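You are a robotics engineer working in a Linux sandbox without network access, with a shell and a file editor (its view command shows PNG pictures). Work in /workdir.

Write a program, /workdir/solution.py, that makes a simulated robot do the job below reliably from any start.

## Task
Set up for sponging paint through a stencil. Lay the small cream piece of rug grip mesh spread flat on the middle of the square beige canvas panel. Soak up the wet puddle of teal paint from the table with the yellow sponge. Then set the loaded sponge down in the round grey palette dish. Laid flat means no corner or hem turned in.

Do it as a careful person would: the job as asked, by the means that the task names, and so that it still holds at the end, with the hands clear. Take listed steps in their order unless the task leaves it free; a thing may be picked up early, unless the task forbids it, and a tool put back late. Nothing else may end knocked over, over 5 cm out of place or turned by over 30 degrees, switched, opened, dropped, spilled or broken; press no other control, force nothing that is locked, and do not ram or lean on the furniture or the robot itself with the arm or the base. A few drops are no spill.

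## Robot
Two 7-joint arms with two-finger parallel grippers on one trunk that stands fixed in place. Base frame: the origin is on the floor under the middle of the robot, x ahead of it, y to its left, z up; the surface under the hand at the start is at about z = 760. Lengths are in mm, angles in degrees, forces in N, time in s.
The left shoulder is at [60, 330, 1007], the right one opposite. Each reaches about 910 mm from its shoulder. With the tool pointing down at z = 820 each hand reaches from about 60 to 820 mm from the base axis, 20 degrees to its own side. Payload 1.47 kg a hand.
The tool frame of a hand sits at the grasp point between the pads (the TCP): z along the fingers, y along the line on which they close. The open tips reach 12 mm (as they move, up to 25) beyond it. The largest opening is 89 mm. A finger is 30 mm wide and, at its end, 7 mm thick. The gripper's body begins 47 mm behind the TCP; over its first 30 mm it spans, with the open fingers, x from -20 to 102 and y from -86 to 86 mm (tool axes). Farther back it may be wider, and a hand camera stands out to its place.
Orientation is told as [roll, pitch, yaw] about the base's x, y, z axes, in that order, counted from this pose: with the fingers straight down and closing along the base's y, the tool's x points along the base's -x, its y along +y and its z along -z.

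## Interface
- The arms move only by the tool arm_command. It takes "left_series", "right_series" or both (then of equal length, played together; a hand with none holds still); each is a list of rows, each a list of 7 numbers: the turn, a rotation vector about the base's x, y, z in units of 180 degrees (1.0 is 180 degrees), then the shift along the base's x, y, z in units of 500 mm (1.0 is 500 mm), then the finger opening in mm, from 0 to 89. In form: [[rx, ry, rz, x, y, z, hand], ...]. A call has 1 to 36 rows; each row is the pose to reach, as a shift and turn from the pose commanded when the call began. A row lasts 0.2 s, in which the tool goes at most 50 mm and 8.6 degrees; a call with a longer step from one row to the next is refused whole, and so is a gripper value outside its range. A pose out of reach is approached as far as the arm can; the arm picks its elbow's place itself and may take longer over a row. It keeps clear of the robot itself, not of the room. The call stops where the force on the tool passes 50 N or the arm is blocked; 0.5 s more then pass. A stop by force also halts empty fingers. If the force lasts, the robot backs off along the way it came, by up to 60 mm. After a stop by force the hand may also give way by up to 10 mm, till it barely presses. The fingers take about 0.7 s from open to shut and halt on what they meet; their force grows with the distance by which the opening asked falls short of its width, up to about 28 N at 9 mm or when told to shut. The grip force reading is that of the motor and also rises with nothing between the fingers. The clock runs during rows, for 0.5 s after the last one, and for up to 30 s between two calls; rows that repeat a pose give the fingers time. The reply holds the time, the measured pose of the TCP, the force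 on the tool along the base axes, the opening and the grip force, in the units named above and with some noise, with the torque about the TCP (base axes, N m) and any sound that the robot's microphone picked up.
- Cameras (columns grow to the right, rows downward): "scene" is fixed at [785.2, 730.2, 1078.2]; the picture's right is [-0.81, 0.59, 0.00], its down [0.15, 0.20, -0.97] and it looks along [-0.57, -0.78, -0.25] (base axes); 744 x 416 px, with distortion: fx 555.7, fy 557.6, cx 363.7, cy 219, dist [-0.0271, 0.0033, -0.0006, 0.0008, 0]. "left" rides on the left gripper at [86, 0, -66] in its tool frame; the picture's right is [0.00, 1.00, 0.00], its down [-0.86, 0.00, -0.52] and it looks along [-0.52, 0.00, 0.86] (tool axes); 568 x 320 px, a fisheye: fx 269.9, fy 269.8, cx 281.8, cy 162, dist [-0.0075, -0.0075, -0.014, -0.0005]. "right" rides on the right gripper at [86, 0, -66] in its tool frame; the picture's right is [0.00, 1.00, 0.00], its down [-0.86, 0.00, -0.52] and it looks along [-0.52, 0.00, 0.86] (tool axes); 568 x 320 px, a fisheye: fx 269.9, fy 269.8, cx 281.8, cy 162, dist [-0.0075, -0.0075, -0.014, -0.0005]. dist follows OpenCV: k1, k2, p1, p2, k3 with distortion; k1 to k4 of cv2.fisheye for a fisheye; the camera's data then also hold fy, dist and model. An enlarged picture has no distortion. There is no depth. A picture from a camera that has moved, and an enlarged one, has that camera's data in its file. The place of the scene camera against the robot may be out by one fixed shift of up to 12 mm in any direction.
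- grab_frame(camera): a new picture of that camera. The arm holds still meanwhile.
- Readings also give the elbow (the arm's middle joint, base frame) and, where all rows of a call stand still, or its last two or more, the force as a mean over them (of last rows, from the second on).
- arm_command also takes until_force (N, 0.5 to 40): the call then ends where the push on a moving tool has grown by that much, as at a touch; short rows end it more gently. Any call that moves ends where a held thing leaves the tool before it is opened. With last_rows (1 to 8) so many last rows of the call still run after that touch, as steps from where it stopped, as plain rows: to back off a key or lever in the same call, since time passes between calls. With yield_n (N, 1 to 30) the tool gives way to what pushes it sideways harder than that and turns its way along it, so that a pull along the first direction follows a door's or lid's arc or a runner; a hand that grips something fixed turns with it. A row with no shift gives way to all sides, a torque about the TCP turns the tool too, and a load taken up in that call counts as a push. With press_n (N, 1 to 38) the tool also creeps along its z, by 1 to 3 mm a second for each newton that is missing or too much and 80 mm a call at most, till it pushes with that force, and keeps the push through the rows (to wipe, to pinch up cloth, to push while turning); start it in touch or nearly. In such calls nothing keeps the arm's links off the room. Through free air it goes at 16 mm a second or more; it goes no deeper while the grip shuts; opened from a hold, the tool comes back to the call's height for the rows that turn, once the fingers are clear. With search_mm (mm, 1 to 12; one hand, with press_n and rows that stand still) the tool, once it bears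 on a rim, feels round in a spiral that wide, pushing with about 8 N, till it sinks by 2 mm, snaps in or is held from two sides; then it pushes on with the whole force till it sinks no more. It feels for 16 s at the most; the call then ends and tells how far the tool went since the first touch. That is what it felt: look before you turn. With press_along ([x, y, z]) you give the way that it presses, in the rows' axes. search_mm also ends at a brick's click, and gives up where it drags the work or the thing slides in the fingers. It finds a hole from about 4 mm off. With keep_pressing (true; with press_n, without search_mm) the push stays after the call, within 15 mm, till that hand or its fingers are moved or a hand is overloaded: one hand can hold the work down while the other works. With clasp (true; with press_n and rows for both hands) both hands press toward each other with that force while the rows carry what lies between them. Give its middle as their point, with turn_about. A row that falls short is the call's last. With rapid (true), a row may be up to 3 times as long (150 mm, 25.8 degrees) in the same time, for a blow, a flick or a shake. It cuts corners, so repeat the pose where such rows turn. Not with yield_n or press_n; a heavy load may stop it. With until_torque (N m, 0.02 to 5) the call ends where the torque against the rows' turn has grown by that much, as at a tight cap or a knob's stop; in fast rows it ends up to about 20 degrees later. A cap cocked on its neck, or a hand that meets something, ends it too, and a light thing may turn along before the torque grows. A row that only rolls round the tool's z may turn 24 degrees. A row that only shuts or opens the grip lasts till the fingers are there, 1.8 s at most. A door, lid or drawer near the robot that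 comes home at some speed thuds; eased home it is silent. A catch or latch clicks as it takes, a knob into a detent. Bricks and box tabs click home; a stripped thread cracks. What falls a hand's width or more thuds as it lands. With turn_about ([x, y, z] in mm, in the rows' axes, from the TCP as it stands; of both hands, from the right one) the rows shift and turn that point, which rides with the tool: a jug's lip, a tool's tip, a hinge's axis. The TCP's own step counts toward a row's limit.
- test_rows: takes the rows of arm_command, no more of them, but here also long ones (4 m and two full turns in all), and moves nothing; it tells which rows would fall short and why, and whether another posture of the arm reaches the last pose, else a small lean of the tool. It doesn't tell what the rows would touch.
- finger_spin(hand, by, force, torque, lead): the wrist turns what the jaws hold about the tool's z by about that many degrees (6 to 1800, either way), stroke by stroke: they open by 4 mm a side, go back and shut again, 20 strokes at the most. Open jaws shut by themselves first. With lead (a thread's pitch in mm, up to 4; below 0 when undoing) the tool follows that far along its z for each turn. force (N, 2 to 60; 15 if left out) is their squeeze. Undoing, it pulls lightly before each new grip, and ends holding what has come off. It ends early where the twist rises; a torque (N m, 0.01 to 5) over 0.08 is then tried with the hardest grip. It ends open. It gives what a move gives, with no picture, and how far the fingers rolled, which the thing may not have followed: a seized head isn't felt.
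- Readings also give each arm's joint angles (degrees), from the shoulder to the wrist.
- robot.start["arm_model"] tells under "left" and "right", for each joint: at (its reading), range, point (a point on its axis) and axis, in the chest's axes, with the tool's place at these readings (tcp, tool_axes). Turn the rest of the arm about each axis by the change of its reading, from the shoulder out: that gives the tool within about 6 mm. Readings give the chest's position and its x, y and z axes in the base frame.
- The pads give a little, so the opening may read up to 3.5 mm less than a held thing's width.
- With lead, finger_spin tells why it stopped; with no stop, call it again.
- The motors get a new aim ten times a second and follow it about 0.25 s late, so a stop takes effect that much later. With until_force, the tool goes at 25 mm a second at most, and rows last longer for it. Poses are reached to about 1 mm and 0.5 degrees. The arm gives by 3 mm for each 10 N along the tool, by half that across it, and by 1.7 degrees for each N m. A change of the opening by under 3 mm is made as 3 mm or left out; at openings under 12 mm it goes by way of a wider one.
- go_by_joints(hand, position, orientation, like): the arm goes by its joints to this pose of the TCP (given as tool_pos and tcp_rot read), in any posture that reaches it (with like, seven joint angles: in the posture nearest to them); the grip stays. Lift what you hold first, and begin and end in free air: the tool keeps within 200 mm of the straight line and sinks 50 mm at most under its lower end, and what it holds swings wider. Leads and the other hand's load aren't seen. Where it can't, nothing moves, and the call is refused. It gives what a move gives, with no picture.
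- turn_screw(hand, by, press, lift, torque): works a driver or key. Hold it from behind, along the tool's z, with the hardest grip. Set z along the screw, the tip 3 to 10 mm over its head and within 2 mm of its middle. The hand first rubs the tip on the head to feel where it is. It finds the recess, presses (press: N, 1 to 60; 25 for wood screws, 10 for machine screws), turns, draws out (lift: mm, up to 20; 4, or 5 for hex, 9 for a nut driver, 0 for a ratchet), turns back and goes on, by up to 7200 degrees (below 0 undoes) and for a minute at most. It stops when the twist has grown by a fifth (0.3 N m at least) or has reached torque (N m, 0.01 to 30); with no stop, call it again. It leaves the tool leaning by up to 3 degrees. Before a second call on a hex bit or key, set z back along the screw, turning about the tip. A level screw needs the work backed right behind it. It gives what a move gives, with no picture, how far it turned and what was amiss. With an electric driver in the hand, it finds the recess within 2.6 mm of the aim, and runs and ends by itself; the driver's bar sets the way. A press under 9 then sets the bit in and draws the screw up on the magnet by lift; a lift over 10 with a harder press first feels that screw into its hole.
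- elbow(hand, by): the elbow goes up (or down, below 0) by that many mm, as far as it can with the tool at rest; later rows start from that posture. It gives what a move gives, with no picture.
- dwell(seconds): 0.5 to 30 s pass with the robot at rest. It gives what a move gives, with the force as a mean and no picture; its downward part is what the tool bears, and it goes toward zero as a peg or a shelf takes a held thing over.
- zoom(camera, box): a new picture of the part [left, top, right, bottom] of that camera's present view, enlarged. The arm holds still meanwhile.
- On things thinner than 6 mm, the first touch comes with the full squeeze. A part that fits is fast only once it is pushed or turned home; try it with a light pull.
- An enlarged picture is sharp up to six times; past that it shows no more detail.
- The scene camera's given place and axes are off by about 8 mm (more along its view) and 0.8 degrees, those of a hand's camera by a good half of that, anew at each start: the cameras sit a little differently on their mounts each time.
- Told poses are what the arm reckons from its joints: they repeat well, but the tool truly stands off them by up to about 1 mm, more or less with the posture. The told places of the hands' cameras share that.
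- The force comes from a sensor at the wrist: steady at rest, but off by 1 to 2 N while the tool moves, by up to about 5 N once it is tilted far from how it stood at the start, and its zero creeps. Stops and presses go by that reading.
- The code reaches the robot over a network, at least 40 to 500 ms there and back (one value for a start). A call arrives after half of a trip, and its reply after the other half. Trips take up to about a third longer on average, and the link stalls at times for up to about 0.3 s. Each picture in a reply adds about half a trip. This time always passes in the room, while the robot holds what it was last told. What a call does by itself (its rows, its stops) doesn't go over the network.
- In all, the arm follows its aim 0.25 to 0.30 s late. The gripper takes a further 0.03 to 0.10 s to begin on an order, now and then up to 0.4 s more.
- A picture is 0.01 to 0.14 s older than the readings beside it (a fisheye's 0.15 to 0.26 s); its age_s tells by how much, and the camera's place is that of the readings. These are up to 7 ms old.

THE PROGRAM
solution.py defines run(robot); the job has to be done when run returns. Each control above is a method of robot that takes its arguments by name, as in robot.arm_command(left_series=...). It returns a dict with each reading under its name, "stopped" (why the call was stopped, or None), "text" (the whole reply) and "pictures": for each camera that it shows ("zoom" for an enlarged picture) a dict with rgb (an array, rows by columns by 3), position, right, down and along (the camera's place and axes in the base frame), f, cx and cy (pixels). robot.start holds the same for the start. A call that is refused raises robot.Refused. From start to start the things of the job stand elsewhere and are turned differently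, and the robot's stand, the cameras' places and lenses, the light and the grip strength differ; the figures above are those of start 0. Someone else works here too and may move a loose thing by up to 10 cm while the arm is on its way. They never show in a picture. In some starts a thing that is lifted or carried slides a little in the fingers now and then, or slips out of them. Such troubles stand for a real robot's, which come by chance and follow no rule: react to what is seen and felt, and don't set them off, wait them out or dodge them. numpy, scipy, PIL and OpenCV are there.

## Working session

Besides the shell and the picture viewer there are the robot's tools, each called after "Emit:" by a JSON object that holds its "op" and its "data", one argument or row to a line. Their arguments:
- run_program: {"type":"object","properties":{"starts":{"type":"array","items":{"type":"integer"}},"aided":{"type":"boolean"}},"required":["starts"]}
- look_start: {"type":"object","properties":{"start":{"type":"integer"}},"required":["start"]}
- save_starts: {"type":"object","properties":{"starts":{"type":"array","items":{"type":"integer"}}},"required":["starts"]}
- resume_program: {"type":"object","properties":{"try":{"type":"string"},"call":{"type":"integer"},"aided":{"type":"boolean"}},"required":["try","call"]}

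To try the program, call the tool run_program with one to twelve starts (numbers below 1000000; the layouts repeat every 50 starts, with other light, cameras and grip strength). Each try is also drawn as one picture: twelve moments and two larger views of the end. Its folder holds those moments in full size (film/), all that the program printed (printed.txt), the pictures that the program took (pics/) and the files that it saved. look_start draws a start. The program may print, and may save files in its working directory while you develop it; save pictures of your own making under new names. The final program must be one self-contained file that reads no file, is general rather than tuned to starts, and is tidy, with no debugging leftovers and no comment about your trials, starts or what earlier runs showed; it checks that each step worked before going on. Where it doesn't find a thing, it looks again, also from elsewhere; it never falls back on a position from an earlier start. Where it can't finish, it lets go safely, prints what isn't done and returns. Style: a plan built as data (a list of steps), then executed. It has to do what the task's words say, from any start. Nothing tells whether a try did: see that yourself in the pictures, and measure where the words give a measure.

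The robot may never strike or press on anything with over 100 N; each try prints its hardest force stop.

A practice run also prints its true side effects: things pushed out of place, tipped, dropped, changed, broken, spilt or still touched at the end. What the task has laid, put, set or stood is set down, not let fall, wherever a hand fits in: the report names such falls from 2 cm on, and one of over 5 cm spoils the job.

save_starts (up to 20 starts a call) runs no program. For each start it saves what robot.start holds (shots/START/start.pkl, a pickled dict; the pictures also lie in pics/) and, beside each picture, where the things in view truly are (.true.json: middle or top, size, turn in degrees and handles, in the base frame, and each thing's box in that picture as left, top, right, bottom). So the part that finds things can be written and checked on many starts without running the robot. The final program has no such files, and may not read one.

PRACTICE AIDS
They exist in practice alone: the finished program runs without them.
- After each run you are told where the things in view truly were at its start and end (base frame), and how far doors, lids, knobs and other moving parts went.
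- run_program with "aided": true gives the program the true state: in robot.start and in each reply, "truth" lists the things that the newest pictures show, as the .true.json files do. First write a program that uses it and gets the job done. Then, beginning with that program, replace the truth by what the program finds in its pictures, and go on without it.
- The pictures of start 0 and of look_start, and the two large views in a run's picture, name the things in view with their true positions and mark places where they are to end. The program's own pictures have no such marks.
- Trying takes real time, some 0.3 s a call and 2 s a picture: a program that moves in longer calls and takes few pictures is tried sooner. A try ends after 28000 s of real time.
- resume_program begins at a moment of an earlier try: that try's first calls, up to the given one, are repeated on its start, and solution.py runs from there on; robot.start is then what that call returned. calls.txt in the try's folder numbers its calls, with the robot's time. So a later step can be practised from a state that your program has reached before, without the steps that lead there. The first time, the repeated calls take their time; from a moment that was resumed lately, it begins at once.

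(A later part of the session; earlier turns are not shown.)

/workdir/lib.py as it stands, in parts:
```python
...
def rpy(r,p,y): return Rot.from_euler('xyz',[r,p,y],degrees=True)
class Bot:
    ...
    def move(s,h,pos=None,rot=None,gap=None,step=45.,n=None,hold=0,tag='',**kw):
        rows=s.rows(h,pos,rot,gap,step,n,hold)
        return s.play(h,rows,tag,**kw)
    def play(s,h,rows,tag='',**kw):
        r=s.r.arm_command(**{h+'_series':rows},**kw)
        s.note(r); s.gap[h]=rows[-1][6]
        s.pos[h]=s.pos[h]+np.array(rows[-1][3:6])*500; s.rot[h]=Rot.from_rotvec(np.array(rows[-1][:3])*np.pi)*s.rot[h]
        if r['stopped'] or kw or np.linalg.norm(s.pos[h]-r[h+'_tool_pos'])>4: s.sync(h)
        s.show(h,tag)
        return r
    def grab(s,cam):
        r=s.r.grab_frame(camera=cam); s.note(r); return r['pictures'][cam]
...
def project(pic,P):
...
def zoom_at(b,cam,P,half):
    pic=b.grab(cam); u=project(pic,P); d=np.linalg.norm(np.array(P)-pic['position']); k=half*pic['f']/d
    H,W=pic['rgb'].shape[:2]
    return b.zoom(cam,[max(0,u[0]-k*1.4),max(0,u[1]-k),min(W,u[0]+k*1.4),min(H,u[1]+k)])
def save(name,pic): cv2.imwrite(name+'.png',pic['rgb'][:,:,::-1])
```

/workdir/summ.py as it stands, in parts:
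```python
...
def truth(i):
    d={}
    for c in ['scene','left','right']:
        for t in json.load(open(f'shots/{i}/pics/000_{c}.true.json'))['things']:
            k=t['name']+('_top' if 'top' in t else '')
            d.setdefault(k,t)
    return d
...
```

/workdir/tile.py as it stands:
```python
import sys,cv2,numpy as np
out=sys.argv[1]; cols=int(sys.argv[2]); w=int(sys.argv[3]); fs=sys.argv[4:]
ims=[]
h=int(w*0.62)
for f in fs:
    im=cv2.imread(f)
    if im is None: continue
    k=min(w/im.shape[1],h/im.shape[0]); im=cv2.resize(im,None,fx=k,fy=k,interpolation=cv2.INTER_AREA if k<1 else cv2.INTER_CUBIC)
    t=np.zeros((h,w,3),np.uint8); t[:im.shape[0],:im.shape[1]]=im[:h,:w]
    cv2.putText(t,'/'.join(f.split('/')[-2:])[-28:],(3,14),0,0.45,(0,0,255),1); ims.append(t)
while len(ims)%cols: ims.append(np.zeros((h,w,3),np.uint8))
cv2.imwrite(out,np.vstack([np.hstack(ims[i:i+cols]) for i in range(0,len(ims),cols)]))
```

View /workdir/v/t.png

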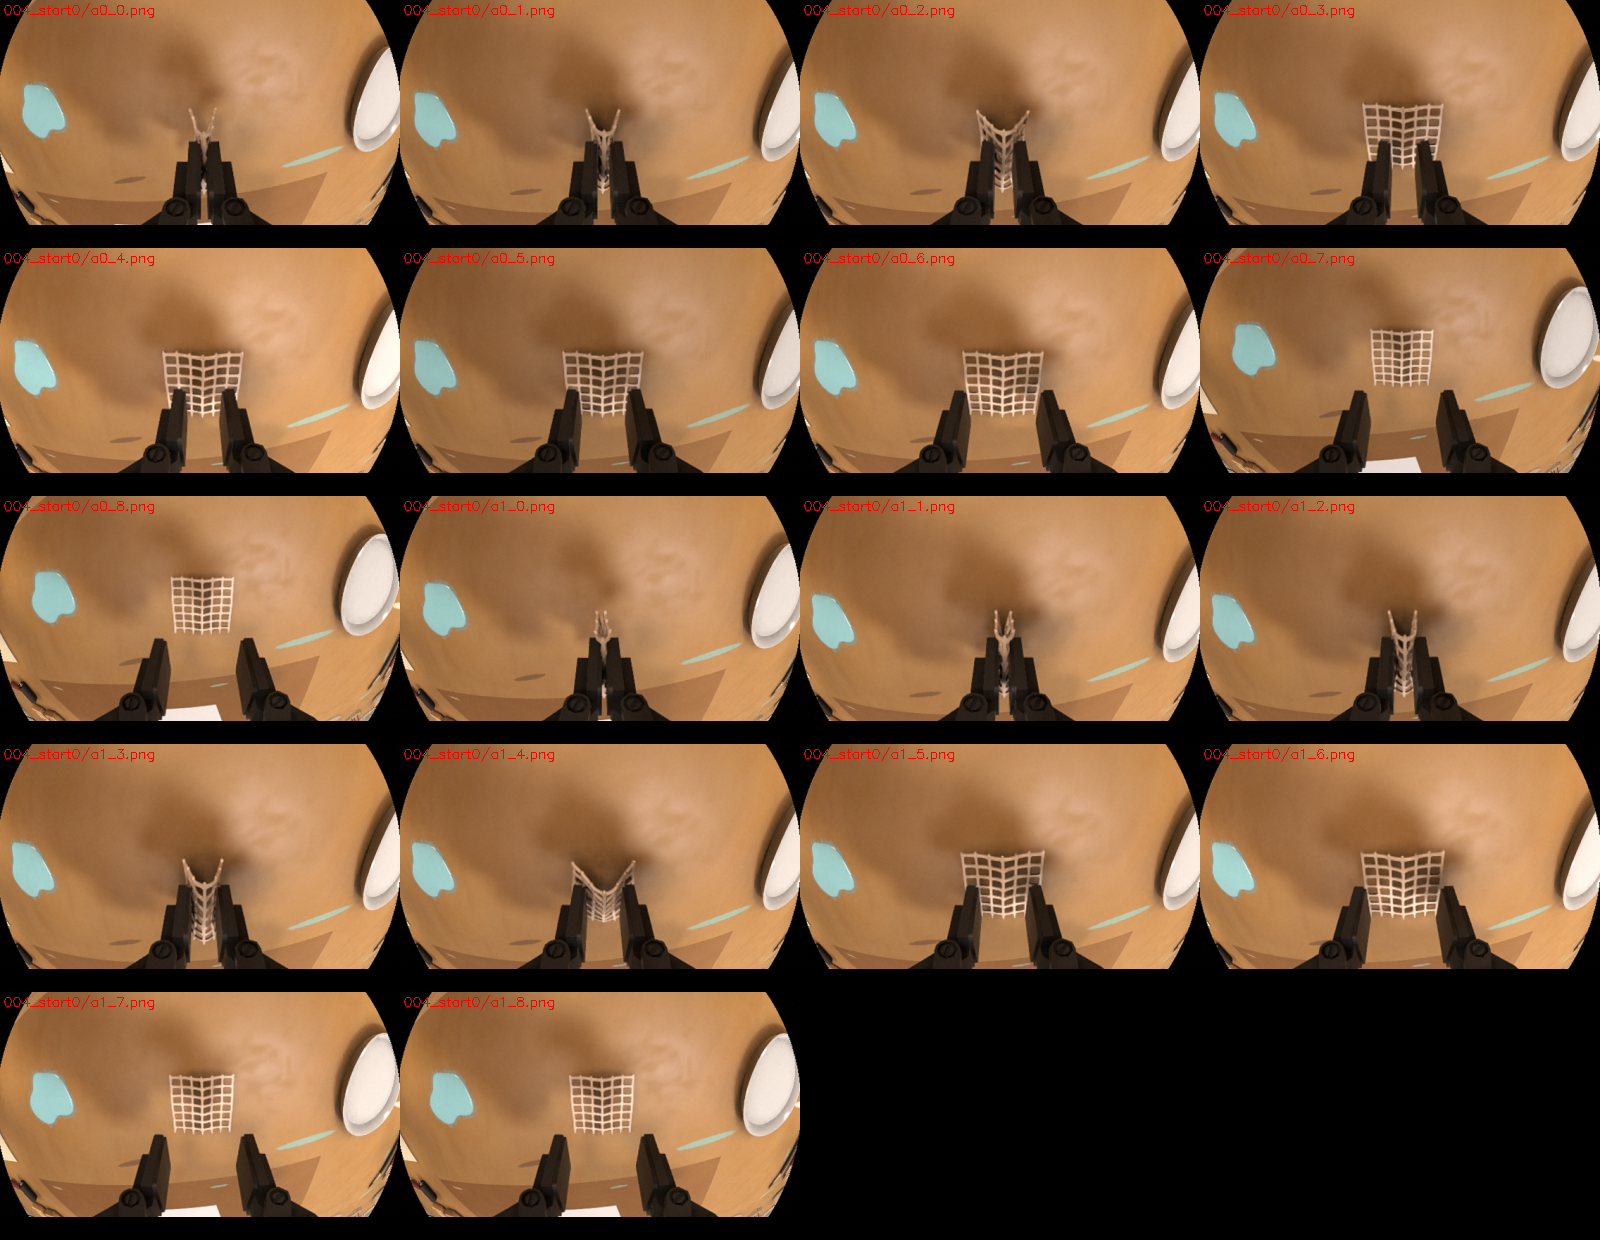

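```bash
cd /workdir; cat >> lib.py <<'E'
def mesh(b,tag):
    m=b.truth['rug grip mesh']; oc=np.array(m['own_corners'])
    print('   MESH',tag,'c',m['centre'],'top',m['top_z'],'open',m['lies_open'],'sides',np.round(np.linalg.norm(oc-np.roll(oc,1,0),axis=1)),'z',oc[:,2])
def sponge(b,tag):
    print('   SPONGE',tag,{k:v for k,v in b.truth['sponge'].items() if k not in('box','name')})
E
cat > e3.py <<'E'
def run(robot):
    b=Bot(robot)
    m=b.truth['rug grip mesh']; c=np.array(m['centre']); cv=np.array(b.truth['canvas panel']['centre'])
    b.move('left',[350,420,1000],rpy(0,0,0))
    g0=22
    b.move('right',[c[0],c[1],850],rpy(0,0,-11),gap=g0)
    b.move('right',[c[0],c[1],795])
    r=b.move('right',[c[0],c[1],770],step=3,until_force=2,tag='touch')
    rows=[[0,0,0,0,0,0,g] for g in (g0,g0,g0,17,12,7,7,7)]
    r=b.play('right',rows,press_n=5,tag='pinch')
    b.move('right',b.pos['right']+[0,0,50],step=15,tag='lift')
    save('a0',b.grab('right')); mesh(b,'lifted')
    b.move('right',[cv[0],cv[1],b.pos['right'][2]],rpy(0,0,0),step=30,tag='carry')
    save('a1',b.grab('right')); mesh(b,'carried')
    low=np.array(b.truth['rug grip mesh']['own_corners'])[:,2].min()
    b.move('right',b.pos['right']+[0,0,767-low],step=15,tag='lower')
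    b.play('right',[[0,0,0,0,0,0,g] for g in (12,12,16,16,20,24,30)],tag='open')
    b.move('right',b.pos['right']+[0,0,40],step=15,tag='lift')
    save('a2',b.grab('right')); mesh(b,'released')
    c=np.array(b.truth['rug grip mesh']['centre'])
    b.move('right',[c[0],c[1],800],gap=0)
    r=b.move('right',[c[0],c[1],770],step=3,until_force=4,tag='touch')
    save('a3',b.grab('right')); mesh(b,'pressed')
    b.move('right',b.pos['right']+[0,0,50],step=15,tag='lift')
    save('a4',b.grab('right')); mesh(b,'after press')
    s=b.truth['sponge']; c=np.array(s['centre']); q=np.array(s['corners'])[:,:2]
    e=max([q[1]-q[0],q[2]-q[1]],key=np.linalg.norm); yaw=(np.degrees(np.arctan2(e[1],e[0]))+90)%180-90
    b.move('right',[c[0],c[1],880],rpy(0,0,yaw),gap=62)
    save('a5',zoom_at(b,'right',c,50))
    b.move('right',[c[0],c[1],796],step=20)
    for g in (44,40,36,32):
        b.move('right',gap=g,tag='grip')
    save('a6',b.grab('right')); sponge(b,'gripped')
    b.move('right',[c[0],c[1],850],step=15)
    save('a7',b.grab('right')); sponge(b,'lifted')
    b.move('right',[405,-60,850],rpy(0,0,0),step=30)
    save('a8',b.grab('right')); sponge(b,'over')
    b.move('right',[405,-60,805],step=15)
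    r=b.move('right',[405,-60,785],step=3,until_force=2,tag='touch')
    save('a9',b.grab('right')); sponge(b,'touch')
    r=robot.dwell(seconds=2)
    b.move('right',[405,-60,880],step=15)
    save('b0',b.grab('right')); sponge(b,'up')
    save('b1',zoom_at(b,'scene',[405,-60,800],80))
    print(list(b.truth))
E
cat lib.py e3.py > solution.py; python3 - <<'E'
import pickle,numpy as np,cv2
exec(open('/workdir/lib.py').read())
s=pickle.load(open('/workdir/shots/0/start.pkl','rb'))
for cam in ['left','right','scene']:
    p=s['pictures'][cam]
    X,Y=np.meshgrid(np.arange(200,700),np.arange(-500,650),indexing='ij')
    uv=project(p,np.stack([X,Y,np.full_like(X,760)],-1)).astype(np.float32)
    im=cv2.remap(p['rgb'],uv[...,0],uv[...,1],cv2.INTER_LINEAR).astype(int)
    m=(im[...,2]>im[...,0]+15)&(im[...,1]>im[...,0]+15)&(abs(Y)<150)
    print(cam,X[m].mean(),Y[m].mean(),m.sum(),X[m].min(),X[m].max(),Y[m].min(),Y[m].max())
E
```

```text
left 396.69328760411565 -52.36795688388045 4082 362 428 -96 -13
right 396.40281092548395 -43.73587907716786 3771 363 427 -86 -5
scene 391.07655741806354 -72.76757568176131 3997 356 422 -116 -34
```

```bash
cd /workdir; sed -i 's/405,-60/396,-50/g' e3.py; cat lib.py e3.py > solution.py
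```

```text
(no output)
```

Emit:
{"op": "run_program", "data": {
  "starts": [0],
  "aided": true
}}

```text
start 0: the program ran to its end; ended at 50 s after 39 calls; force stops 0; side effects: sponge is still touched; picture: runs/005_start0/film.png
truly, at the start (base frame, mm): rug grip mesh middle [445.0, 120.0, 761.0], its own corners [[422.0, 153.0, 761.0], [411.0, 98.0, 761.0], [472.0, 86.0, 761.0], [483.0, 141.0, 761.0]], 100% lying open; canvas face top [425.0, -360.0, 764.0], turned -90.0 degrees; sponge middle [307.0, -209.0, 774.0]; palette top [450.0, 328.0, 764.0], turned 55.0 degrees; brayer roller middle [600.0, -365.0, 775.0], turned to 0.3 degrees (shut 0.0, open 360.0); canvas panel middle [425.0, -360.0, 762.0], turned -90.0 degrees; brayer middle [595.0, -431.0, 771.0], turned 86.0 degrees; gear stamp middle [715.0, -355.0, 773.0], turned -86.0 degrees; clock stamp middle [710.0, -430.0, 773.0], turned -97.0 degrees; palette middle [450.0, 328.0, 769.0], turned 55.0 degrees; sepia ink pad lid middle [824.0, -385.0, 776.0], turned to -0.0 degrees (shut 0.0, open 170.0); sepia ink pad middle [827.0, -385.0, 767.0], turned -90.0 degrees; journal page middle [749.0, 18.0, 761.0], its own corners [[620.0, 109.0, 761.0], [631.0, -73.0, 761.0], [873.0, -63.0, 761.0], [870.0, 119.0, 761.0]], 100% lying open; craft mat middle [753.0, 10.0, 760.0], its own corners [[550.0, 262.0, 760.0], [550.0, -242.0, 760.0], [956.0, -242.0, 760.0], [956.0, 262.0, 760.0]], 100% lying open; plywood tag middle [845.0, -515.0, 761.0], turned -93.0 degrees
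truly, at the end (base frame, mm): rug grip mesh middle [429.0, -361.0, 765.0], its own corners [[401.0, -332.0, 765.0], [399.0, -388.0, 765.0], [461.0, -390.0, 765.0], [463.0, -335.0, 765.0]], 100% lying open; canvas face top [426.0, -360.0, 764.0], turned -90.0 degrees; sponge middle [395.0, -49.0, 856.0]; palette top [450.0, 328.0, 764.0], turned 55.0 degrees; palette middle [450.0, 328.0, 769.0], turned 55.0 degrees; canvas panel middle [426.0, -360.0, 762.0], turned -90.0 degrees; journal page middle [749.0, 18.0, 761.0], its own corners [[620.0, 109.0, 761.0], [631.0, -73.0, 761.0], [873.0, -63.0, 761.0], [870.0, 119.0, 761.0]], 100% lying open; craft mat middle [753.0, 10.0, 760.0], its own corners [[550.0, 262.0, 760.0], [550.0, -242.0, 760.0], [956.0, -242.0, 760.0], [956.0, 262.0, 760.0]], 100% lying open; brayer roller middle [600.0, -365.0, 775.0], turned to 0.3 degrees (shut 0.0, open 360.0); flat brush middle [664.0, 506.0, 766.0], turned -4.0 degrees; narrow brush middle [659.0, 551.0, 766.0], turned 3.0 degrees
truly, parts that move: brayer roller turns from 0 (shut) to 360 (open) degrees: 0.3 at the start, 0.3 to 0.3 on the way, 0.3 at the end; sepia ink pad lid turns from 0 (shut) to 170 (open) degrees: -0 at the start, -0 to -0 on the way, -0 at the end
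 -0.1] F [0.1, -0.2, -0.1] gap 0.0 gf 22.5 stop None
   MESH after press c [429.0, -361.0, 765.0] top 767.0 open 1.0 sides [62. 56. 62. 55.] z [765. 765. 765. 765.]
 t 32.4 [306.0, -209.6, 879.2] [-0.1, -0.3, 16.2] F [0.0, -0.7, 0.0] gap 62.0 gf 0.1 stop None
 t 34.3 [307.1, -210.3, 795.4] [0.2, -0.1, 16.1] F [-0.1, -0.4, 0.1] gap 62.0 gf 0.0 stop None
grip t 35.2 [307.0, -210.3, 795.6] [0.2, -0.1, 16.1] F [-0.2, -0.3, 0.4] gap 44.5 gf 0.8 stop None
grip t 36.2 [307.2, -210.0, 796.0] [0.2, -0.2, 16.1] F [-0.4, -0.4, 1.0] gap 40.4 gf 2.9 stop None
grip t 37.2 [307.2, -210.0, 796.4] [0.2, -0.2, 16.1] F [-0.5, -0.6, 1.4] gap 36.8 gf 3.5 stop None
grip t 38.2 [307.3, -209.9, 796.1] [0.2, -0.2, 16.1] F [-0.5, -0.6, 2.5] gap 33.5 gf 4.9 stop None
   SPONGE gripped {'centre': [307.0, -210.0, 774.0], 'corners': [[342.0, -221.0, 767.0], [331.0, -182.0, 767.0], [273.0, -199.0, 767.0], [284.0, -238.0, 768.0]], 'top_z': 788.0}
 t 39.7 [307.2, -209.2, 849.9] [0.2, -0.2, 16.1] F [0.0, 0.1, 0.3] gap 33.1 gf 4.7 stop None
   SPONGE lifted {'centre': [307.0, -209.0, 826.0], 'corners': [[341.0, -221.0, 815.0], [330.0, -181.0, 814.0], [273.0, -197.0, 814.0], [284.0, -237.0, 814.0]], 'top_z': 841.0}
 t 41.9 [396.4, -49.9, 849.8] [0.3, -0.2, -0.2] F [0.0, 0.0, 0.4] gap 33.1 gf 4.7 stop None
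   SPONGE over {'centre': [396.0, -49.0, 826.0], 'corners': [[425.0, -70.0, 814.0], [426.0, -28.0, 814.0], [366.0, -28.0, 814.0], [366.0, -70.0, 814.0]], 'top_z': 840.0}
 t 43.2 [396.2, -50.9, 804.2] [0.3, -0.2, -0.1] F [-0.1, -0.2, 0.1] gap 33.1 gf 3.7 stop None
touch t 44.7 [396.7, -50.7, 797.5] [0.3, -0.2, 0.0] F [-0.2, -0.1, 1.6] gap 33.5 gf 4.6 stop stopped in row 5 (right hand): the force on the tool changed by as much as was asked; the commanded pose now lies on the row's line, as far along as the tool got
   SPONGE touch {'centre': [396.0, -50.0, 774.0], 'corners': [[426.0, -71.0, 763.0], [426.0, -29.0, 768.0], [367.0, -29.0, 768.0], [367.0, -70.0, 768.0]], 'top_z': 788.0}
 t 49.1 [395.0, -50.1, 880.1] [0.3, -0.2, -0.1] F [-0.4, -0.2, 0.8] gap 33.1 gf 4.7 stop None
   SPONGE up {'centre': [395.0, -49.0, 856.0], 'corners': [[425.0, -70.0, 845.0], [425.0, -28.0, 845.0], [365.0, -28.0, 845.0], [366.0, -70.0, 845.0]], 'top_z': 871.0}
['rug grip mesh', 'canvas face_top', 'sponge', 'palette_top', 'brayer roller', 'canvas panel', 'brayer', 'gear stamp', 'clock stamp', 'palette', 'sepia ink pad lid', 'sepia ink pad', 'journal page', 'craft mat', 'plywood tag', 'flat brush', 'narrow brush']
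```

```bash
cd /workdir; d=$(ls -d runs/* | tail -1); cut -c1-220 $d/printed.txt | head -40; python3 tile.py v/t.png 4 400 $d/[ab][0-9].png
```

```text
 t 2.8 [350.5, 419.2, 1000.7] [0.0, 0.0, 0.0] F [0.2, 0.3, 0.0] gap 88.8 gf 0.1 stop None
 t 6.6 [445.9, 120.6, 849.4] [-0.1, -0.1, -11.1] F [0.4, -0.1, 0.1] gap 22.0 gf 0.1 stop None
 t 7.8 [445.6, 119.9, 794.7] [0.0, -0.1, -11.0] F [-0.3, -0.2, -0.2] gap 22.0 gf 0.0 stop None
touch t 9.2 [445.1, 120.5, 788.1] [0.1, -0.1, -10.9] F [0.1, -0.2, 0.9] gap 22.0 gf 0.0 stop stopped in row 5 (right hand): the force on the tool changed by as much as was asked; the commanded pose now lies on the row's 
pinch t 16.6 [445.6, 121.2, 787.8] [0.3, -0.1, -10.9] F [-0.2, -0.1, 4.6] gap 6.4 gf 0.0 stop None
lift t 18.0 [445.1, 119.5, 833.7] [0.1, 0.0, -10.9] F [0.0, -0.5, 0.1] gap 6.4 gf 0.2 stop None
   MESH lifted c [445.0, 120.0, 803.0] top 817.0 open 0.53 sides [61. 17. 61. 24.] z [791. 790. 790. 793.]
carry t 21.9 [424.5, -359.3, 834.3] [0.0, -0.1, -0.1] F [0.1, 0.1, 0.5] gap 6.4 gf 0.4 stop None
   MESH carried c [426.0, -359.0, 804.0] top 818.0 open 0.53 sides [60. 17. 61. 24.] z [793. 791. 792. 794.]
lower t 23.0 [425.0, -359.5, 809.7] [-0.2, 0.1, -0.1] F [-0.2, -0.1, 0.2] gap 6.4 gf 0.5 stop None
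open t 25.2 [425.0, -359.6, 809.7] [-0.2, 0.1, -0.1] F [-0.1, -0.3, 0.3] gap 29.6 gf 0.1 stop None
lift t 26.4 [424.8, -360.0, 850.0] [-0.2, 0.0, -0.1] F [0.1, -0.2, 0.3] gap 29.6 gf 0.2 stop None
   MESH released c [429.0, -362.0, 765.0] top 767.0 open 1.0 sides [62. 55. 62. 56.] z [765. 765. 765. 765.]
 t 27.5 [429.0, -361.6, 800.3] [-0.2, 0.2, -0.1] F [0.0, -0.3, -0.1] gap 0.0 gf 22.9 stop None
touch t 29.2 [429.0, -361.0, 790.1] [-0.2, 0.1, -0.1] F [-0.6, -0.4, 1.9] gap 0.0 gf 21.9 stop stopped in row 5 (right hand): the force on the tool changed by as much as was asked; the commanded pose now lies on the row'
   MESH pressed c [429.0, -361.0, 765.0] top 765.0 open 1.0 sides [62. 56. 62. 55.] z [765. 765. 765. 765.]
lift t 30.7 [429.0, -361.1, 839.8] [-0.2, 0.0, -0.1] F [0.1, -0.2, -0.1] gap 0.0 gf 22.5 stop None
   MESH after press c [429.0, -361.0, 765.0] top 767.0 open 1.0 sides [62. 56. 62. 55.] z [765. 765. 765. 765.]
 t 32.4 [306.0, -209.6, 879.2] [-0.1, -0.3, 16.2] F [0.0, -0.7, 0.0] gap 62.0 gf 0.1 stop None
 t 34.3 [307.1, -210.3, 795.4] [0.2, -0.1, 16.1] F [-0.1, -0.4, 0.1] gap 62.0 gf 0.0 stop None
grip t 35.2 [307.0, -210.3, 795.6] [0.2, -0.1, 16.1] F [-0.2, -0.3, 0.4] gap 44.5 gf 0.8 stop None
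grip t 36.2 [307.2, -210.0, 796.0] [0.2, -0.2, 16.1] F [-0.4, -0.4, 1.0] gap 40.4 gf 2.9 stop None
grip t 37.2 [307.2, -210.0, 796.4] [0.2, -0.2, 16.1] F [-0.5, -0.6, 1.4] gap 36.8 gf 3.5 stop None
grip t 38.2 [307.3, -209.9, 796.1] [0.2, -0.2, 16.1] F [-0.5, -0.6, 2.5] gap 33.5 gf 4.9 stop None
   SPONGE gripped {'centre': [307.0, -210.0, 774.0], 'corners': [[342.0, -221.0, 767.0], [331.0, -182.0, 767.0], [273.0, -199.0, 767.0], [284.0, -238.0, 768.0]], 'top_z': 788.0}
 t 39.7 [307.2, -209.2, 849.9] [0.2, -0.2, 16.1] F [0.0, 0.1, 0.3] gap 33.1 gf 4.7 stop None
   SPONGE lifted {'centre': [307.0, -209.0, 826.0], 'corners': [[341.0, -221.0, 815.0], [330.0, -181.0, 814.0], [273.0, -197.0, 814.0], [284.0, -237.0, 814.0]], 'top_z': 841.0}
 t 41.9 [396.4, -49.9, 849.8] [0.3, -0.2, -0.2] F [0.0, 0.0, 0.4] gap 33.1 gf 4.7 stop None
   SPONGE over {'centre': [396.0, -49.0, 826.0], 'corners': [[425.0, -70.0, 814.0], [426.0, -28.0, 814.0], [366.0, -28.0, 814.0], [366.0, -70.0, 814.0]], 'top_z': 840.0}
 t 43.2 [396.2, -50.9, 804.2] [0.3, -0.2, -0.1] F [-0.1, -0.2, 0.1] gap 33.1 gf 3.7 stop None
touch t 44.7 [396.7, -50.7, 797.5] [0.3, -0.2, 0.0] F [-0.2, -0.1, 1.6] gap 33.5 gf 4.6 stop stopped in row 5 (right hand): the force on the tool changed by as much as was asked; the commanded pose now lies on the row's 
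   SPONGE touch {'centre': [396.0, -50.0, 774.0], 'corners': [[426.0, -71.0, 763.0], [426.0, -29.0, 768.0], [367.0, -29.0, 768.0], [367.0, -70.0, 768.0]], 'top_z': 788.0}
 t 49.1 [395.0, -50.1, 880.1] [0.3, -0.2, -0.1] F [-0.4, -0.2, 0.8] gap 33.1 gf 4.7 stop None
   SPONGE up {'centre': [395.0, -49.0, 856.0], 'corners': [[425.0, -70.0, 845.0], [425.0, -28.0, 845.0], [365.0, -28.0, 845.0], [366.0, -70.0, 845.0]], 'top_z': 871.0}
['rug grip mesh', 'canvas face_top', 'sponge', 'palette_top', 'brayer roller', 'canvas panel', 'brayer', 'gear stamp', 'clock stamp', 'palette', 'sepia ink pad lid', 'sepia ink pad', 'journal page', 'craft mat', 'plywood
```

View /workdir/v/t.png

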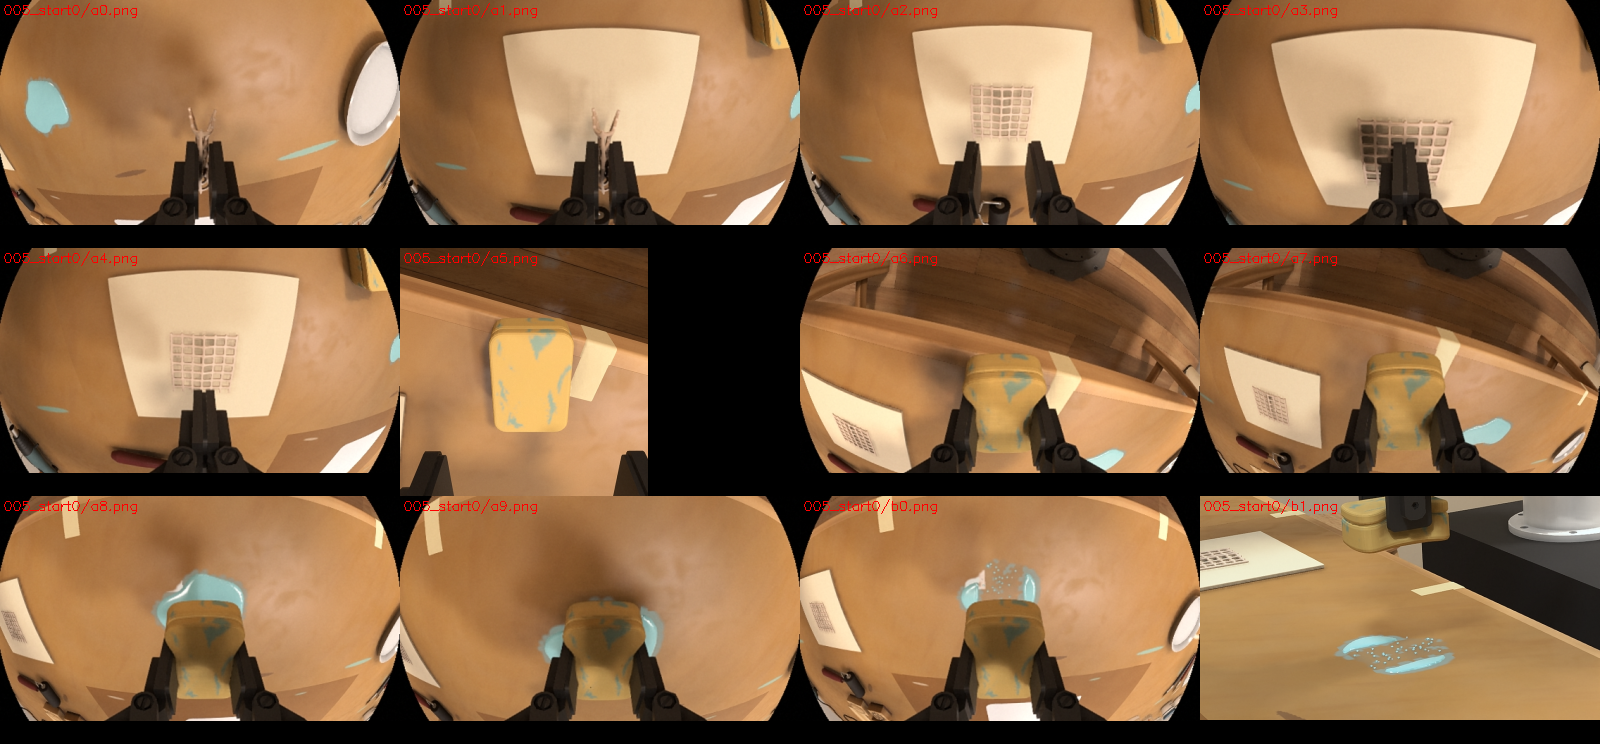

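```bash
cd /workdir; tail -12 runs/005_start0/calls.txt | cut -c1-200; cat > e4.py <<'E'
def run(robot):
    b=Bot(robot); b.gap['right']=32
    def look(k):
        b.move('right',[396+95,-50,900],rpy(0,0,0),step=30)
        b.move('right',[396+40,-50,900],rpy(0,0,0),step=30)
        save(f'a{k}',zoom_at(b,'right',[396,-50,760],70)); sponge(b,'up')
        save(f'b{k}',zoom_at(b,'scene',[396,-50,770],70))
    look(0)
    b.move('right',[396,-105,850],step=30)
    b.move('right',[396,-105,805],step=15)
    r=b.move('right',[396,-105,785],step=3,until_force=2,tag='touch')
    p=b.pos['right'].copy()
    for k in range(1,4):
        b.move('right',p+[0,37*k,-1],step=6,tag='wipe')
    save('c0',b.grab('right')); sponge(b,'wiped')
    b.move('right',b.pos['right']+[0,0,50],step=15)
    look(1)
    b.move('right',[396,-105,850],step=30)
    b.move('right',[396,-105,805],step=15)
    r=b.move('right',[396,-105,785],step=3,until_force=2,tag='touch')
    p=b.pos['right'].copy()
    for k in range(1,4):
        b.move('right',p+[0,37*k,-2.5],step=6,tag='wipe')
    save('c1',b.grab('right')); sponge(b,'wiped')
    b.move('right',b.pos['right']+[0,0,50],step=15)
    look(2)
E
cat lib.py e4.py > solution.py
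```

```text
28 39.7 s arm_command
29 39.8 s grab_frame
30 41.9 s arm_command
31 41.9 s grab_frame
32 43.2 s arm_command
33 44.7 s arm_command
34 44.7 s grab_frame
35 47.4 s dwell
36 49.1 s arm_command
37 49.2 s grab_frame
38 49.3 s grab_frame
39 49.4 s zoom
```

View /workdir/runs/005_start0/b1.png

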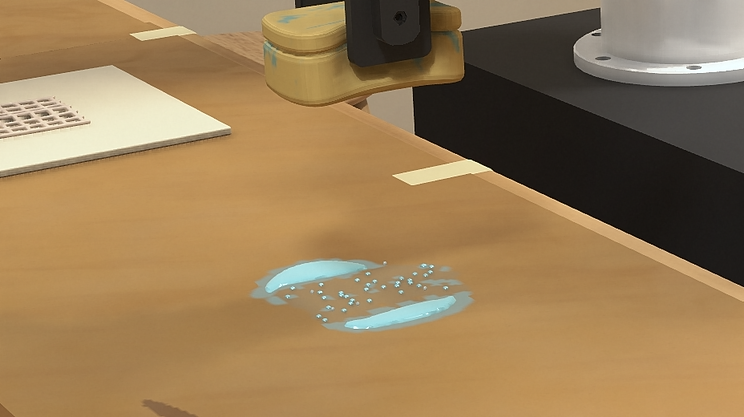

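Emit:
{"op": "resume_program", "data": {
  "try": "005_start0",
  "call": 36,
  "aided": true
}}

```text
start 0: the program ran to its end; ended at 82 s after 34 calls; force stops 0; side effects: sponge is still touched; picture: runs/006_start0/film.png
truly, at the start (base frame, mm): rug grip mesh middle [445.0, 120.0, 761.0], its own corners [[422.0, 153.0, 761.0], [411.0, 98.0, 761.0], [472.0, 86.0, 761.0], [483.0, 141.0, 761.0]], 100% lying open; canvas face top [425.0, -360.0, 764.0], turned -90.0 degrees; sponge middle [307.0, -209.0, 774.0]; palette top [450.0, 328.0, 764.0], turned 55.0 degrees; brayer roller middle [600.0, -365.0, 775.0], turned to 0.3 degrees (shut 0.0, open 360.0); canvas panel middle [425.0, -360.0, 762.0], turned -90.0 degrees; brayer middle [595.0, -431.0, 771.0], turned 86.0 degrees; gear stamp middle [715.0, -355.0, 773.0], turned -86.0 degrees; clock stamp middle [710.0, -430.0, 773.0], turned -97.0 degrees; palette middle [450.0, 328.0, 769.0], turned 55.0 degrees; sepia ink pad lid middle [824.0, -385.0, 776.0], turned to -0.0 degrees (shut 0.0, open 170.0); sepia ink pad middle [827.0, -385.0, 767.0], turned -90.0 degrees; journal page middle [749.0, 18.0, 761.0], its own corners [[620.0, 109.0, 761.0], [631.0, -73.0, 761.0], [873.0, -63.0, 761.0], [870.0, 119.0, 761.0]], 100% lying open; craft mat middle [753.0, 10.0, 760.0], its own corners [[550.0, 262.0, 760.0], [550.0, -242.0, 760.0], [956.0, -242.0, 760.0], [956.0, 262.0, 760.0]], 100% lying open; plywood tag middle [845.0, -515.0, 761.0], turned -93.0 degrees
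truly, at the end (base frame, mm): rug grip mesh middle [429.0, -361.0, 765.0], its own corners [[401.0, -332.0, 765.0], [399.0, -388.0, 765.0], [461.0, -390.0, 765.0], [463.0, -335.0, 765.0]], 100% lying open; canvas face top [426.0, -360.0, 764.0], turned -90.0 degrees; sponge middle [435.0, -49.0, 875.0]; palette top [450.0, 328.0, 764.0], turned 55.0 degrees; palette middle [450.0, 328.0, 769.0], turned 55.0 degrees; canvas panel middle [426.0, -360.0, 762.0], turned -90.0 degrees; journal page middle [749.0, 18.0, 761.0], its own corners [[620.0, 109.0, 761.0], [631.0, -73.0, 761.0], [873.0, -63.0, 761.0], [870.0, 119.0, 761.0]], 100% lying open; craft mat middle [753.0, 10.0, 760.0], its own corners [[550.0, 262.0, 760.0], [550.0, -242.0, 760.0], [956.0, -242.0, 760.0], [956.0, 262.0, 760.0]], 100% lying open; brayer roller middle [600.0, -365.0, 775.0], turned to 0.3 degrees (shut 0.0, open 360.0); flat brush middle [664.0, 506.0, 766.0], turned -4.0 degrees; narrow brush middle [659.0, 551.0, 766.0], turned 3.0 degrees; gear stamp middle [715.0, -355.0, 773.0], turned -86.0 degrees
truly, parts that move: brayer roller turns from 0 (shut) to 360 (open) degrees: 0.3 at the start, 0.3 to 0.3 on the way, 0.3 at the end; sepia ink pad lid turns from 0 (shut) to 170 (open) degrees: -0 at the start, -0 to -0 on the way, -0 at the end
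 stop None
touch t 56.4 [396.6, -104.7, 797.2] [-0.1, 0.1, 0.0] F [-0.3, -0.1, 1.6] gap 33.5 gf 4.7 stop stopped in row 5 (right hand): the force on the tool changed by as much as was asked; the commanded pose now lies on the row's line, as far along as the tool got
wipe t 58.4 [396.8, -68.0, 796.2] [-0.1, 0.0, 0.1] F [-0.1, -0.7, 2.3] gap 33.5 gf 4.5 stop None
wipe t 60.4 [396.2, -30.4, 796.9] [-0.1, 0.0, 0.0] F [0.1, -0.8, 1.9] gap 33.5 gf 5.1 stop None
wipe t 62.4 [396.2, 6.4, 796.8] [-0.2, 0.1, 0.0] F [0.0, -1.4, 2.2] gap 33.5 gf 4.3 stop None
   SPONGE wiped {'centre': [396.0, 6.0, 774.0], 'corners': [[426.0, -15.0, 763.0], [426.0, 26.0, 785.0], [366.0, 26.0, 785.0], [366.0, -15.0, 763.0]], 'top_z': 788.0}
 t 64.0 [396.1, 6.2, 845.7] [0.0, 0.0, 0.1] F [0.0, -0.1, 0.0] gap 33.1 gf 4.4 stop None
 t 65.5 [490.1, -49.4, 899.9] [-0.1, 0.1, 0.1] F [-0.3, 0.1, 0.0] gap 33.1 gf 3.9 stop None
 t 66.5 [435.5, -49.8, 899.5] [-0.1, 0.0, 0.0] F [-0.1, -0.4, 0.4] gap 33.1 gf 4.2 stop None
   SPONGE up {'centre': [435.0, -49.0, 875.0], 'corners': [[465.0, -71.0, 864.0], [465.0, -29.0, 864.0], [406.0, -29.0, 864.0], [406.0, -70.0, 864.0]], 'top_z': 890.0}
 t 68.3 [395.3, -105.7, 850.4] [0.0, 0.0, 0.1] F [0.0, -0.2, 0.5] gap 33.1 gf 4.4 stop None
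 t 69.5 [396.0, -105.7, 804.8] [-0.1, 0.1, 0.0] F [0.0, 0.0, 0.2] gap 33.1 gf 4.0 stop None
touch t 71.1 [396.2, -104.9, 797.2] [-0.1, 0.0, 0.0] F [0.3, -0.4, 1.0] gap 33.5 gf 4.7 stop stopped in row 5 (right hand): the force on the tool changed by as much as was asked; the commanded pose now lies on the row's line, as far along as the tool got
wipe t 73.1 [396.0, -67.9, 795.0] [-0.2, 0.1, 0.0] F [0.0, -2.0, 3.1] gap 33.5 gf 4.5 stop None
wipe t 75.1 [396.0, -30.9, 795.4] [-0.2, 0.0, 0.0] F [-0.3, -1.3, 3.0] gap 33.5 gf 4.7 stop None
wipe t 77.1 [395.6, 5.9, 795.1] [-0.2, 0.0, 0.1] F [-0.1, -1.7, 3.3] gap 33.5 gf 4.6 stop None
   SPONGE wiped {'centre': [395.0, 5.0, 774.0], 'corners': [[425.0, -16.0, 763.0], [425.0, 26.0, 785.0], [366.0, 26.0, 785.0], [365.0, -15.0, 763.0]], 'top_z': 788.0}
 t 78.6 [395.4, 5.8, 844.8] [-0.1, 0.0, 0.1] F [-0.2, -0.3, 0.6] gap 33.1 gf 4.5 stop None
 t 80.2 [490.0, -49.9, 899.4] [-0.1, 0.1, 0.1] F [-0.2, 0.1, 0.2] gap 33.1 gf 4.2 stop None
 t 81.3 [435.2, -49.8, 899.2] [-0.1, 0.0, 0.0] F [0.3, -0.1, 0.4] gap 33.1 gf 4.4 stop None
   SPONGE up {'centre': [435.0, -49.0, 875.0], 'corners': [[465.0, -70.0, 864.0], [465.0, -28.0, 864.0], [406.0, -28.0, 864.0], [406.0, -70.0, 864.0]], 'top_z': 890.0}
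```

```bash
cd /workdir; d=$(ls -d runs/* | tail -1); cut -c1-170 $d/printed.txt | grep "wipe\|touch\|SPONGE"; python3 tile.py v/t.png 3 520 $d/[abc][0-9].png
```

```text
   SPONGE up {'centre': [436.0, -49.0, 876.0], 'corners': [[465.0, -70.0, 864.0], [465.0, -28.0, 864.0], [406.0, -28.0, 864.0], [406.0, -70.0, 864.0]], 'top_z': 890.0}
touch t 56.4 [396.6, -104.7, 797.2] [-0.1, 0.1, 0.0] F [-0.3, -0.1, 1.6] gap 33.5 gf 4.7 stop stopped in row 5 (right hand): the force on the tool changed by as much as w
wipe t 58.4 [396.8, -68.0, 796.2] [-0.1, 0.0, 0.1] F [-0.1, -0.7, 2.3] gap 33.5 gf 4.5 stop None
wipe t 60.4 [396.2, -30.4, 796.9] [-0.1, 0.0, 0.0] F [0.1, -0.8, 1.9] gap 33.5 gf 5.1 stop None
wipe t 62.4 [396.2, 6.4, 796.8] [-0.2, 0.1, 0.0] F [0.0, -1.4, 2.2] gap 33.5 gf 4.3 stop None
   SPONGE wiped {'centre': [396.0, 6.0, 774.0], 'corners': [[426.0, -15.0, 763.0], [426.0, 26.0, 785.0], [366.0, 26.0, 785.0], [366.0, -15.0, 763.0]], 'top_z': 788.0}
   SPONGE up {'centre': [435.0, -49.0, 875.0], 'corners': [[465.0, -71.0, 864.0], [465.0, -29.0, 864.0], [406.0, -29.0, 864.0], [406.0, -70.0, 864.0]], 'top_z': 890.0}
touch t 71.1 [396.2, -104.9, 797.2] [-0.1, 0.0, 0.0] F [0.3, -0.4, 1.0] gap 33.5 gf 4.7 stop stopped in row 5 (right hand): the force on the tool changed by as much as wa
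wipe t 73.1 [396.0, -67.9, 795.0] [-0.2, 0.1, 0.0] F [0.0, -2.0, 3.1] gap 33.5 gf 4.5 stop None
wipe t 75.1 [396.0, -30.9, 795.4] [-0.2, 0.0, 0.0] F [-0.3, -1.3, 3.0] gap 33.5 gf 4.7 stop None
wipe t 77.1 [395.6, 5.9, 795.1] [-0.2, 0.0, 0.1] F [-0.1, -1.7, 3.3] gap 33.5 gf 4.6 stop None
   SPONGE wiped {'centre': [395.0, 5.0, 774.0], 'corners': [[425.0, -16.0, 763.0], [425.0, 26.0, 785.0], [366.0, 26.0, 785.0], [365.0, -15.0, 763.0]], 'top_z': 788.0}
   SPONGE up {'centre': [435.0, -49.0, 875.0], 'corners': [[465.0, -70.0, 864.0], [465.0, -28.0, 864.0], [406.0, -28.0, 864.0], [406.0, -70.0, 864.0]], 'top_z': 890.0}
```

View /workdir/v/t.png

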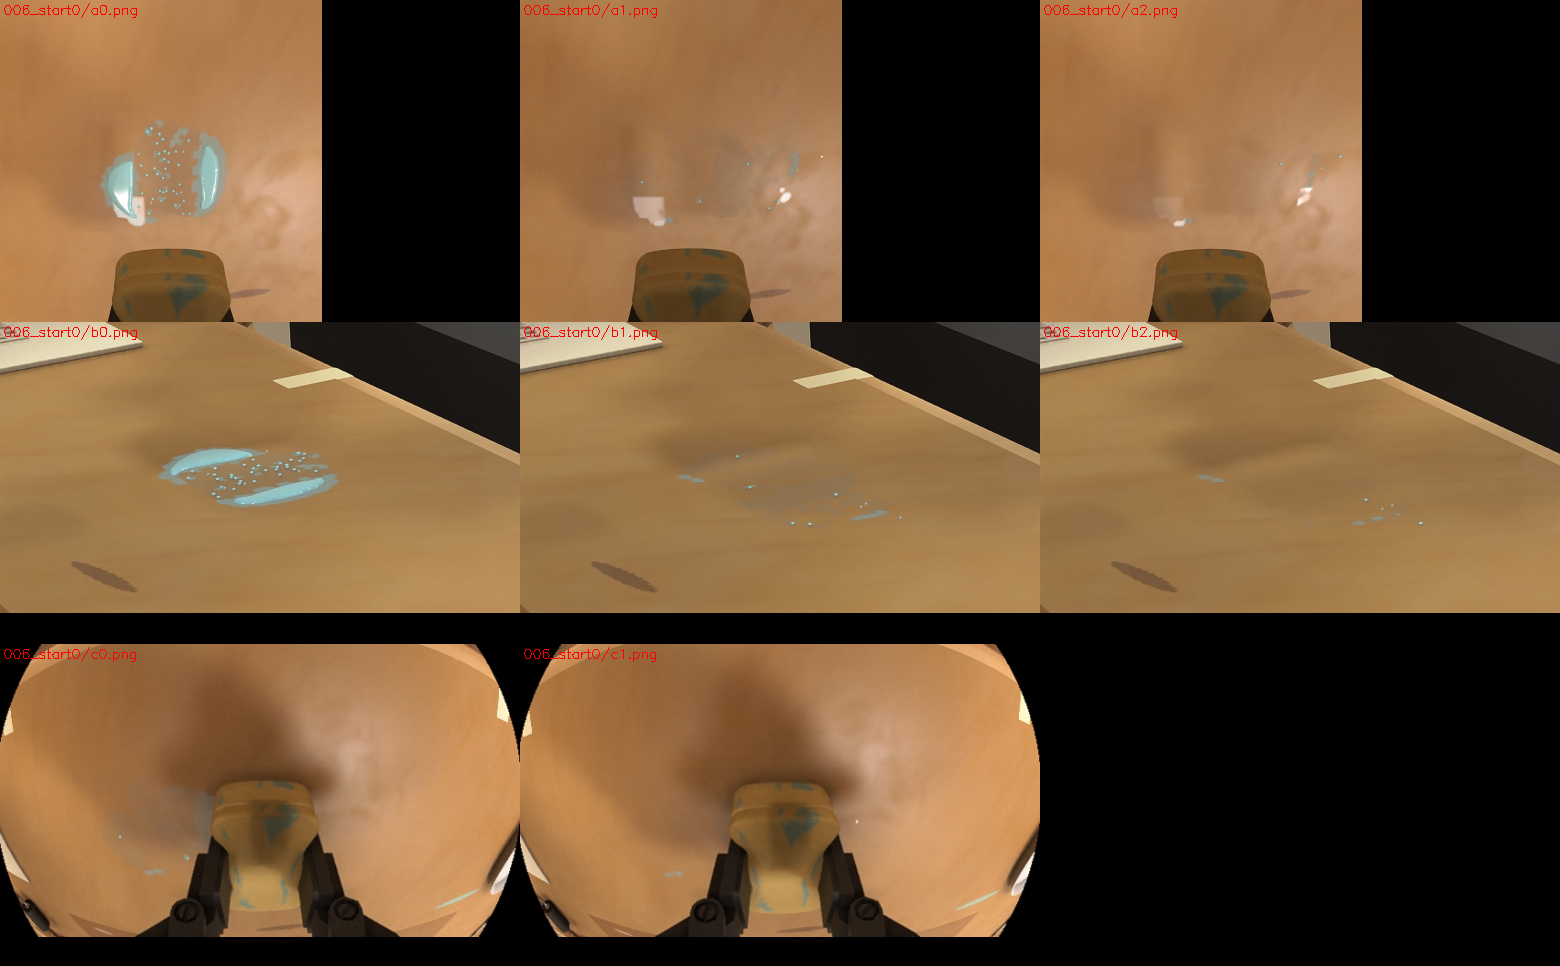

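```bash
cd /workdir; cat > e5.py <<'E'
def run(robot):
    b=Bot(robot)
    r=b.move('left',[370,230,1080],rpy(0,15,0)); print(r['text'])
    r=b.move('right',[370,-230,1080],rpy(0,15,0))
    save('a0',b.grab('left')); save('a1',b.grab('right'))
    b.move('right',[300,-480,1050],rpy(0,0,-20))
    b.move('left',[400,100,900],rpy(0,0,0)); print(b.last['text'])
    def test(h,p,yaw):
        rows=b.rows(h,[p[0],p[1],880],rpy(0,0,yaw),n=6)
        rows.append(b.rows(h,p,rpy(0,0,yaw),n=1)[0])
        r=robot.test_rows(**{h+'_series':rows})
        print(h,p,yaw,{k:v for k,v in r.items() if k not in('pictures','truth')})
    for p in ([313,-339,795],[475,-245,795],[440,-170,795],[300,-100,795],[490,560,795],[310,395,795]):
        for yaw in (45,0,-60,-135): test('left',p,yaw)
    b.move('left',[300,480,1050],rpy(0,0,0))
    b.move('right',[400,-100,900],rpy(0,0,0)); print(b.last['text'])
    for p in ([495,220,785],[520,240,785],[550,270,785],[375,-360,795],[280,-400,795]):
        for yaw in (45,0,-60,-135): test('right',p,yaw)
E
cat lib.py e5.py > solution.py
```

```text
(no output)
```

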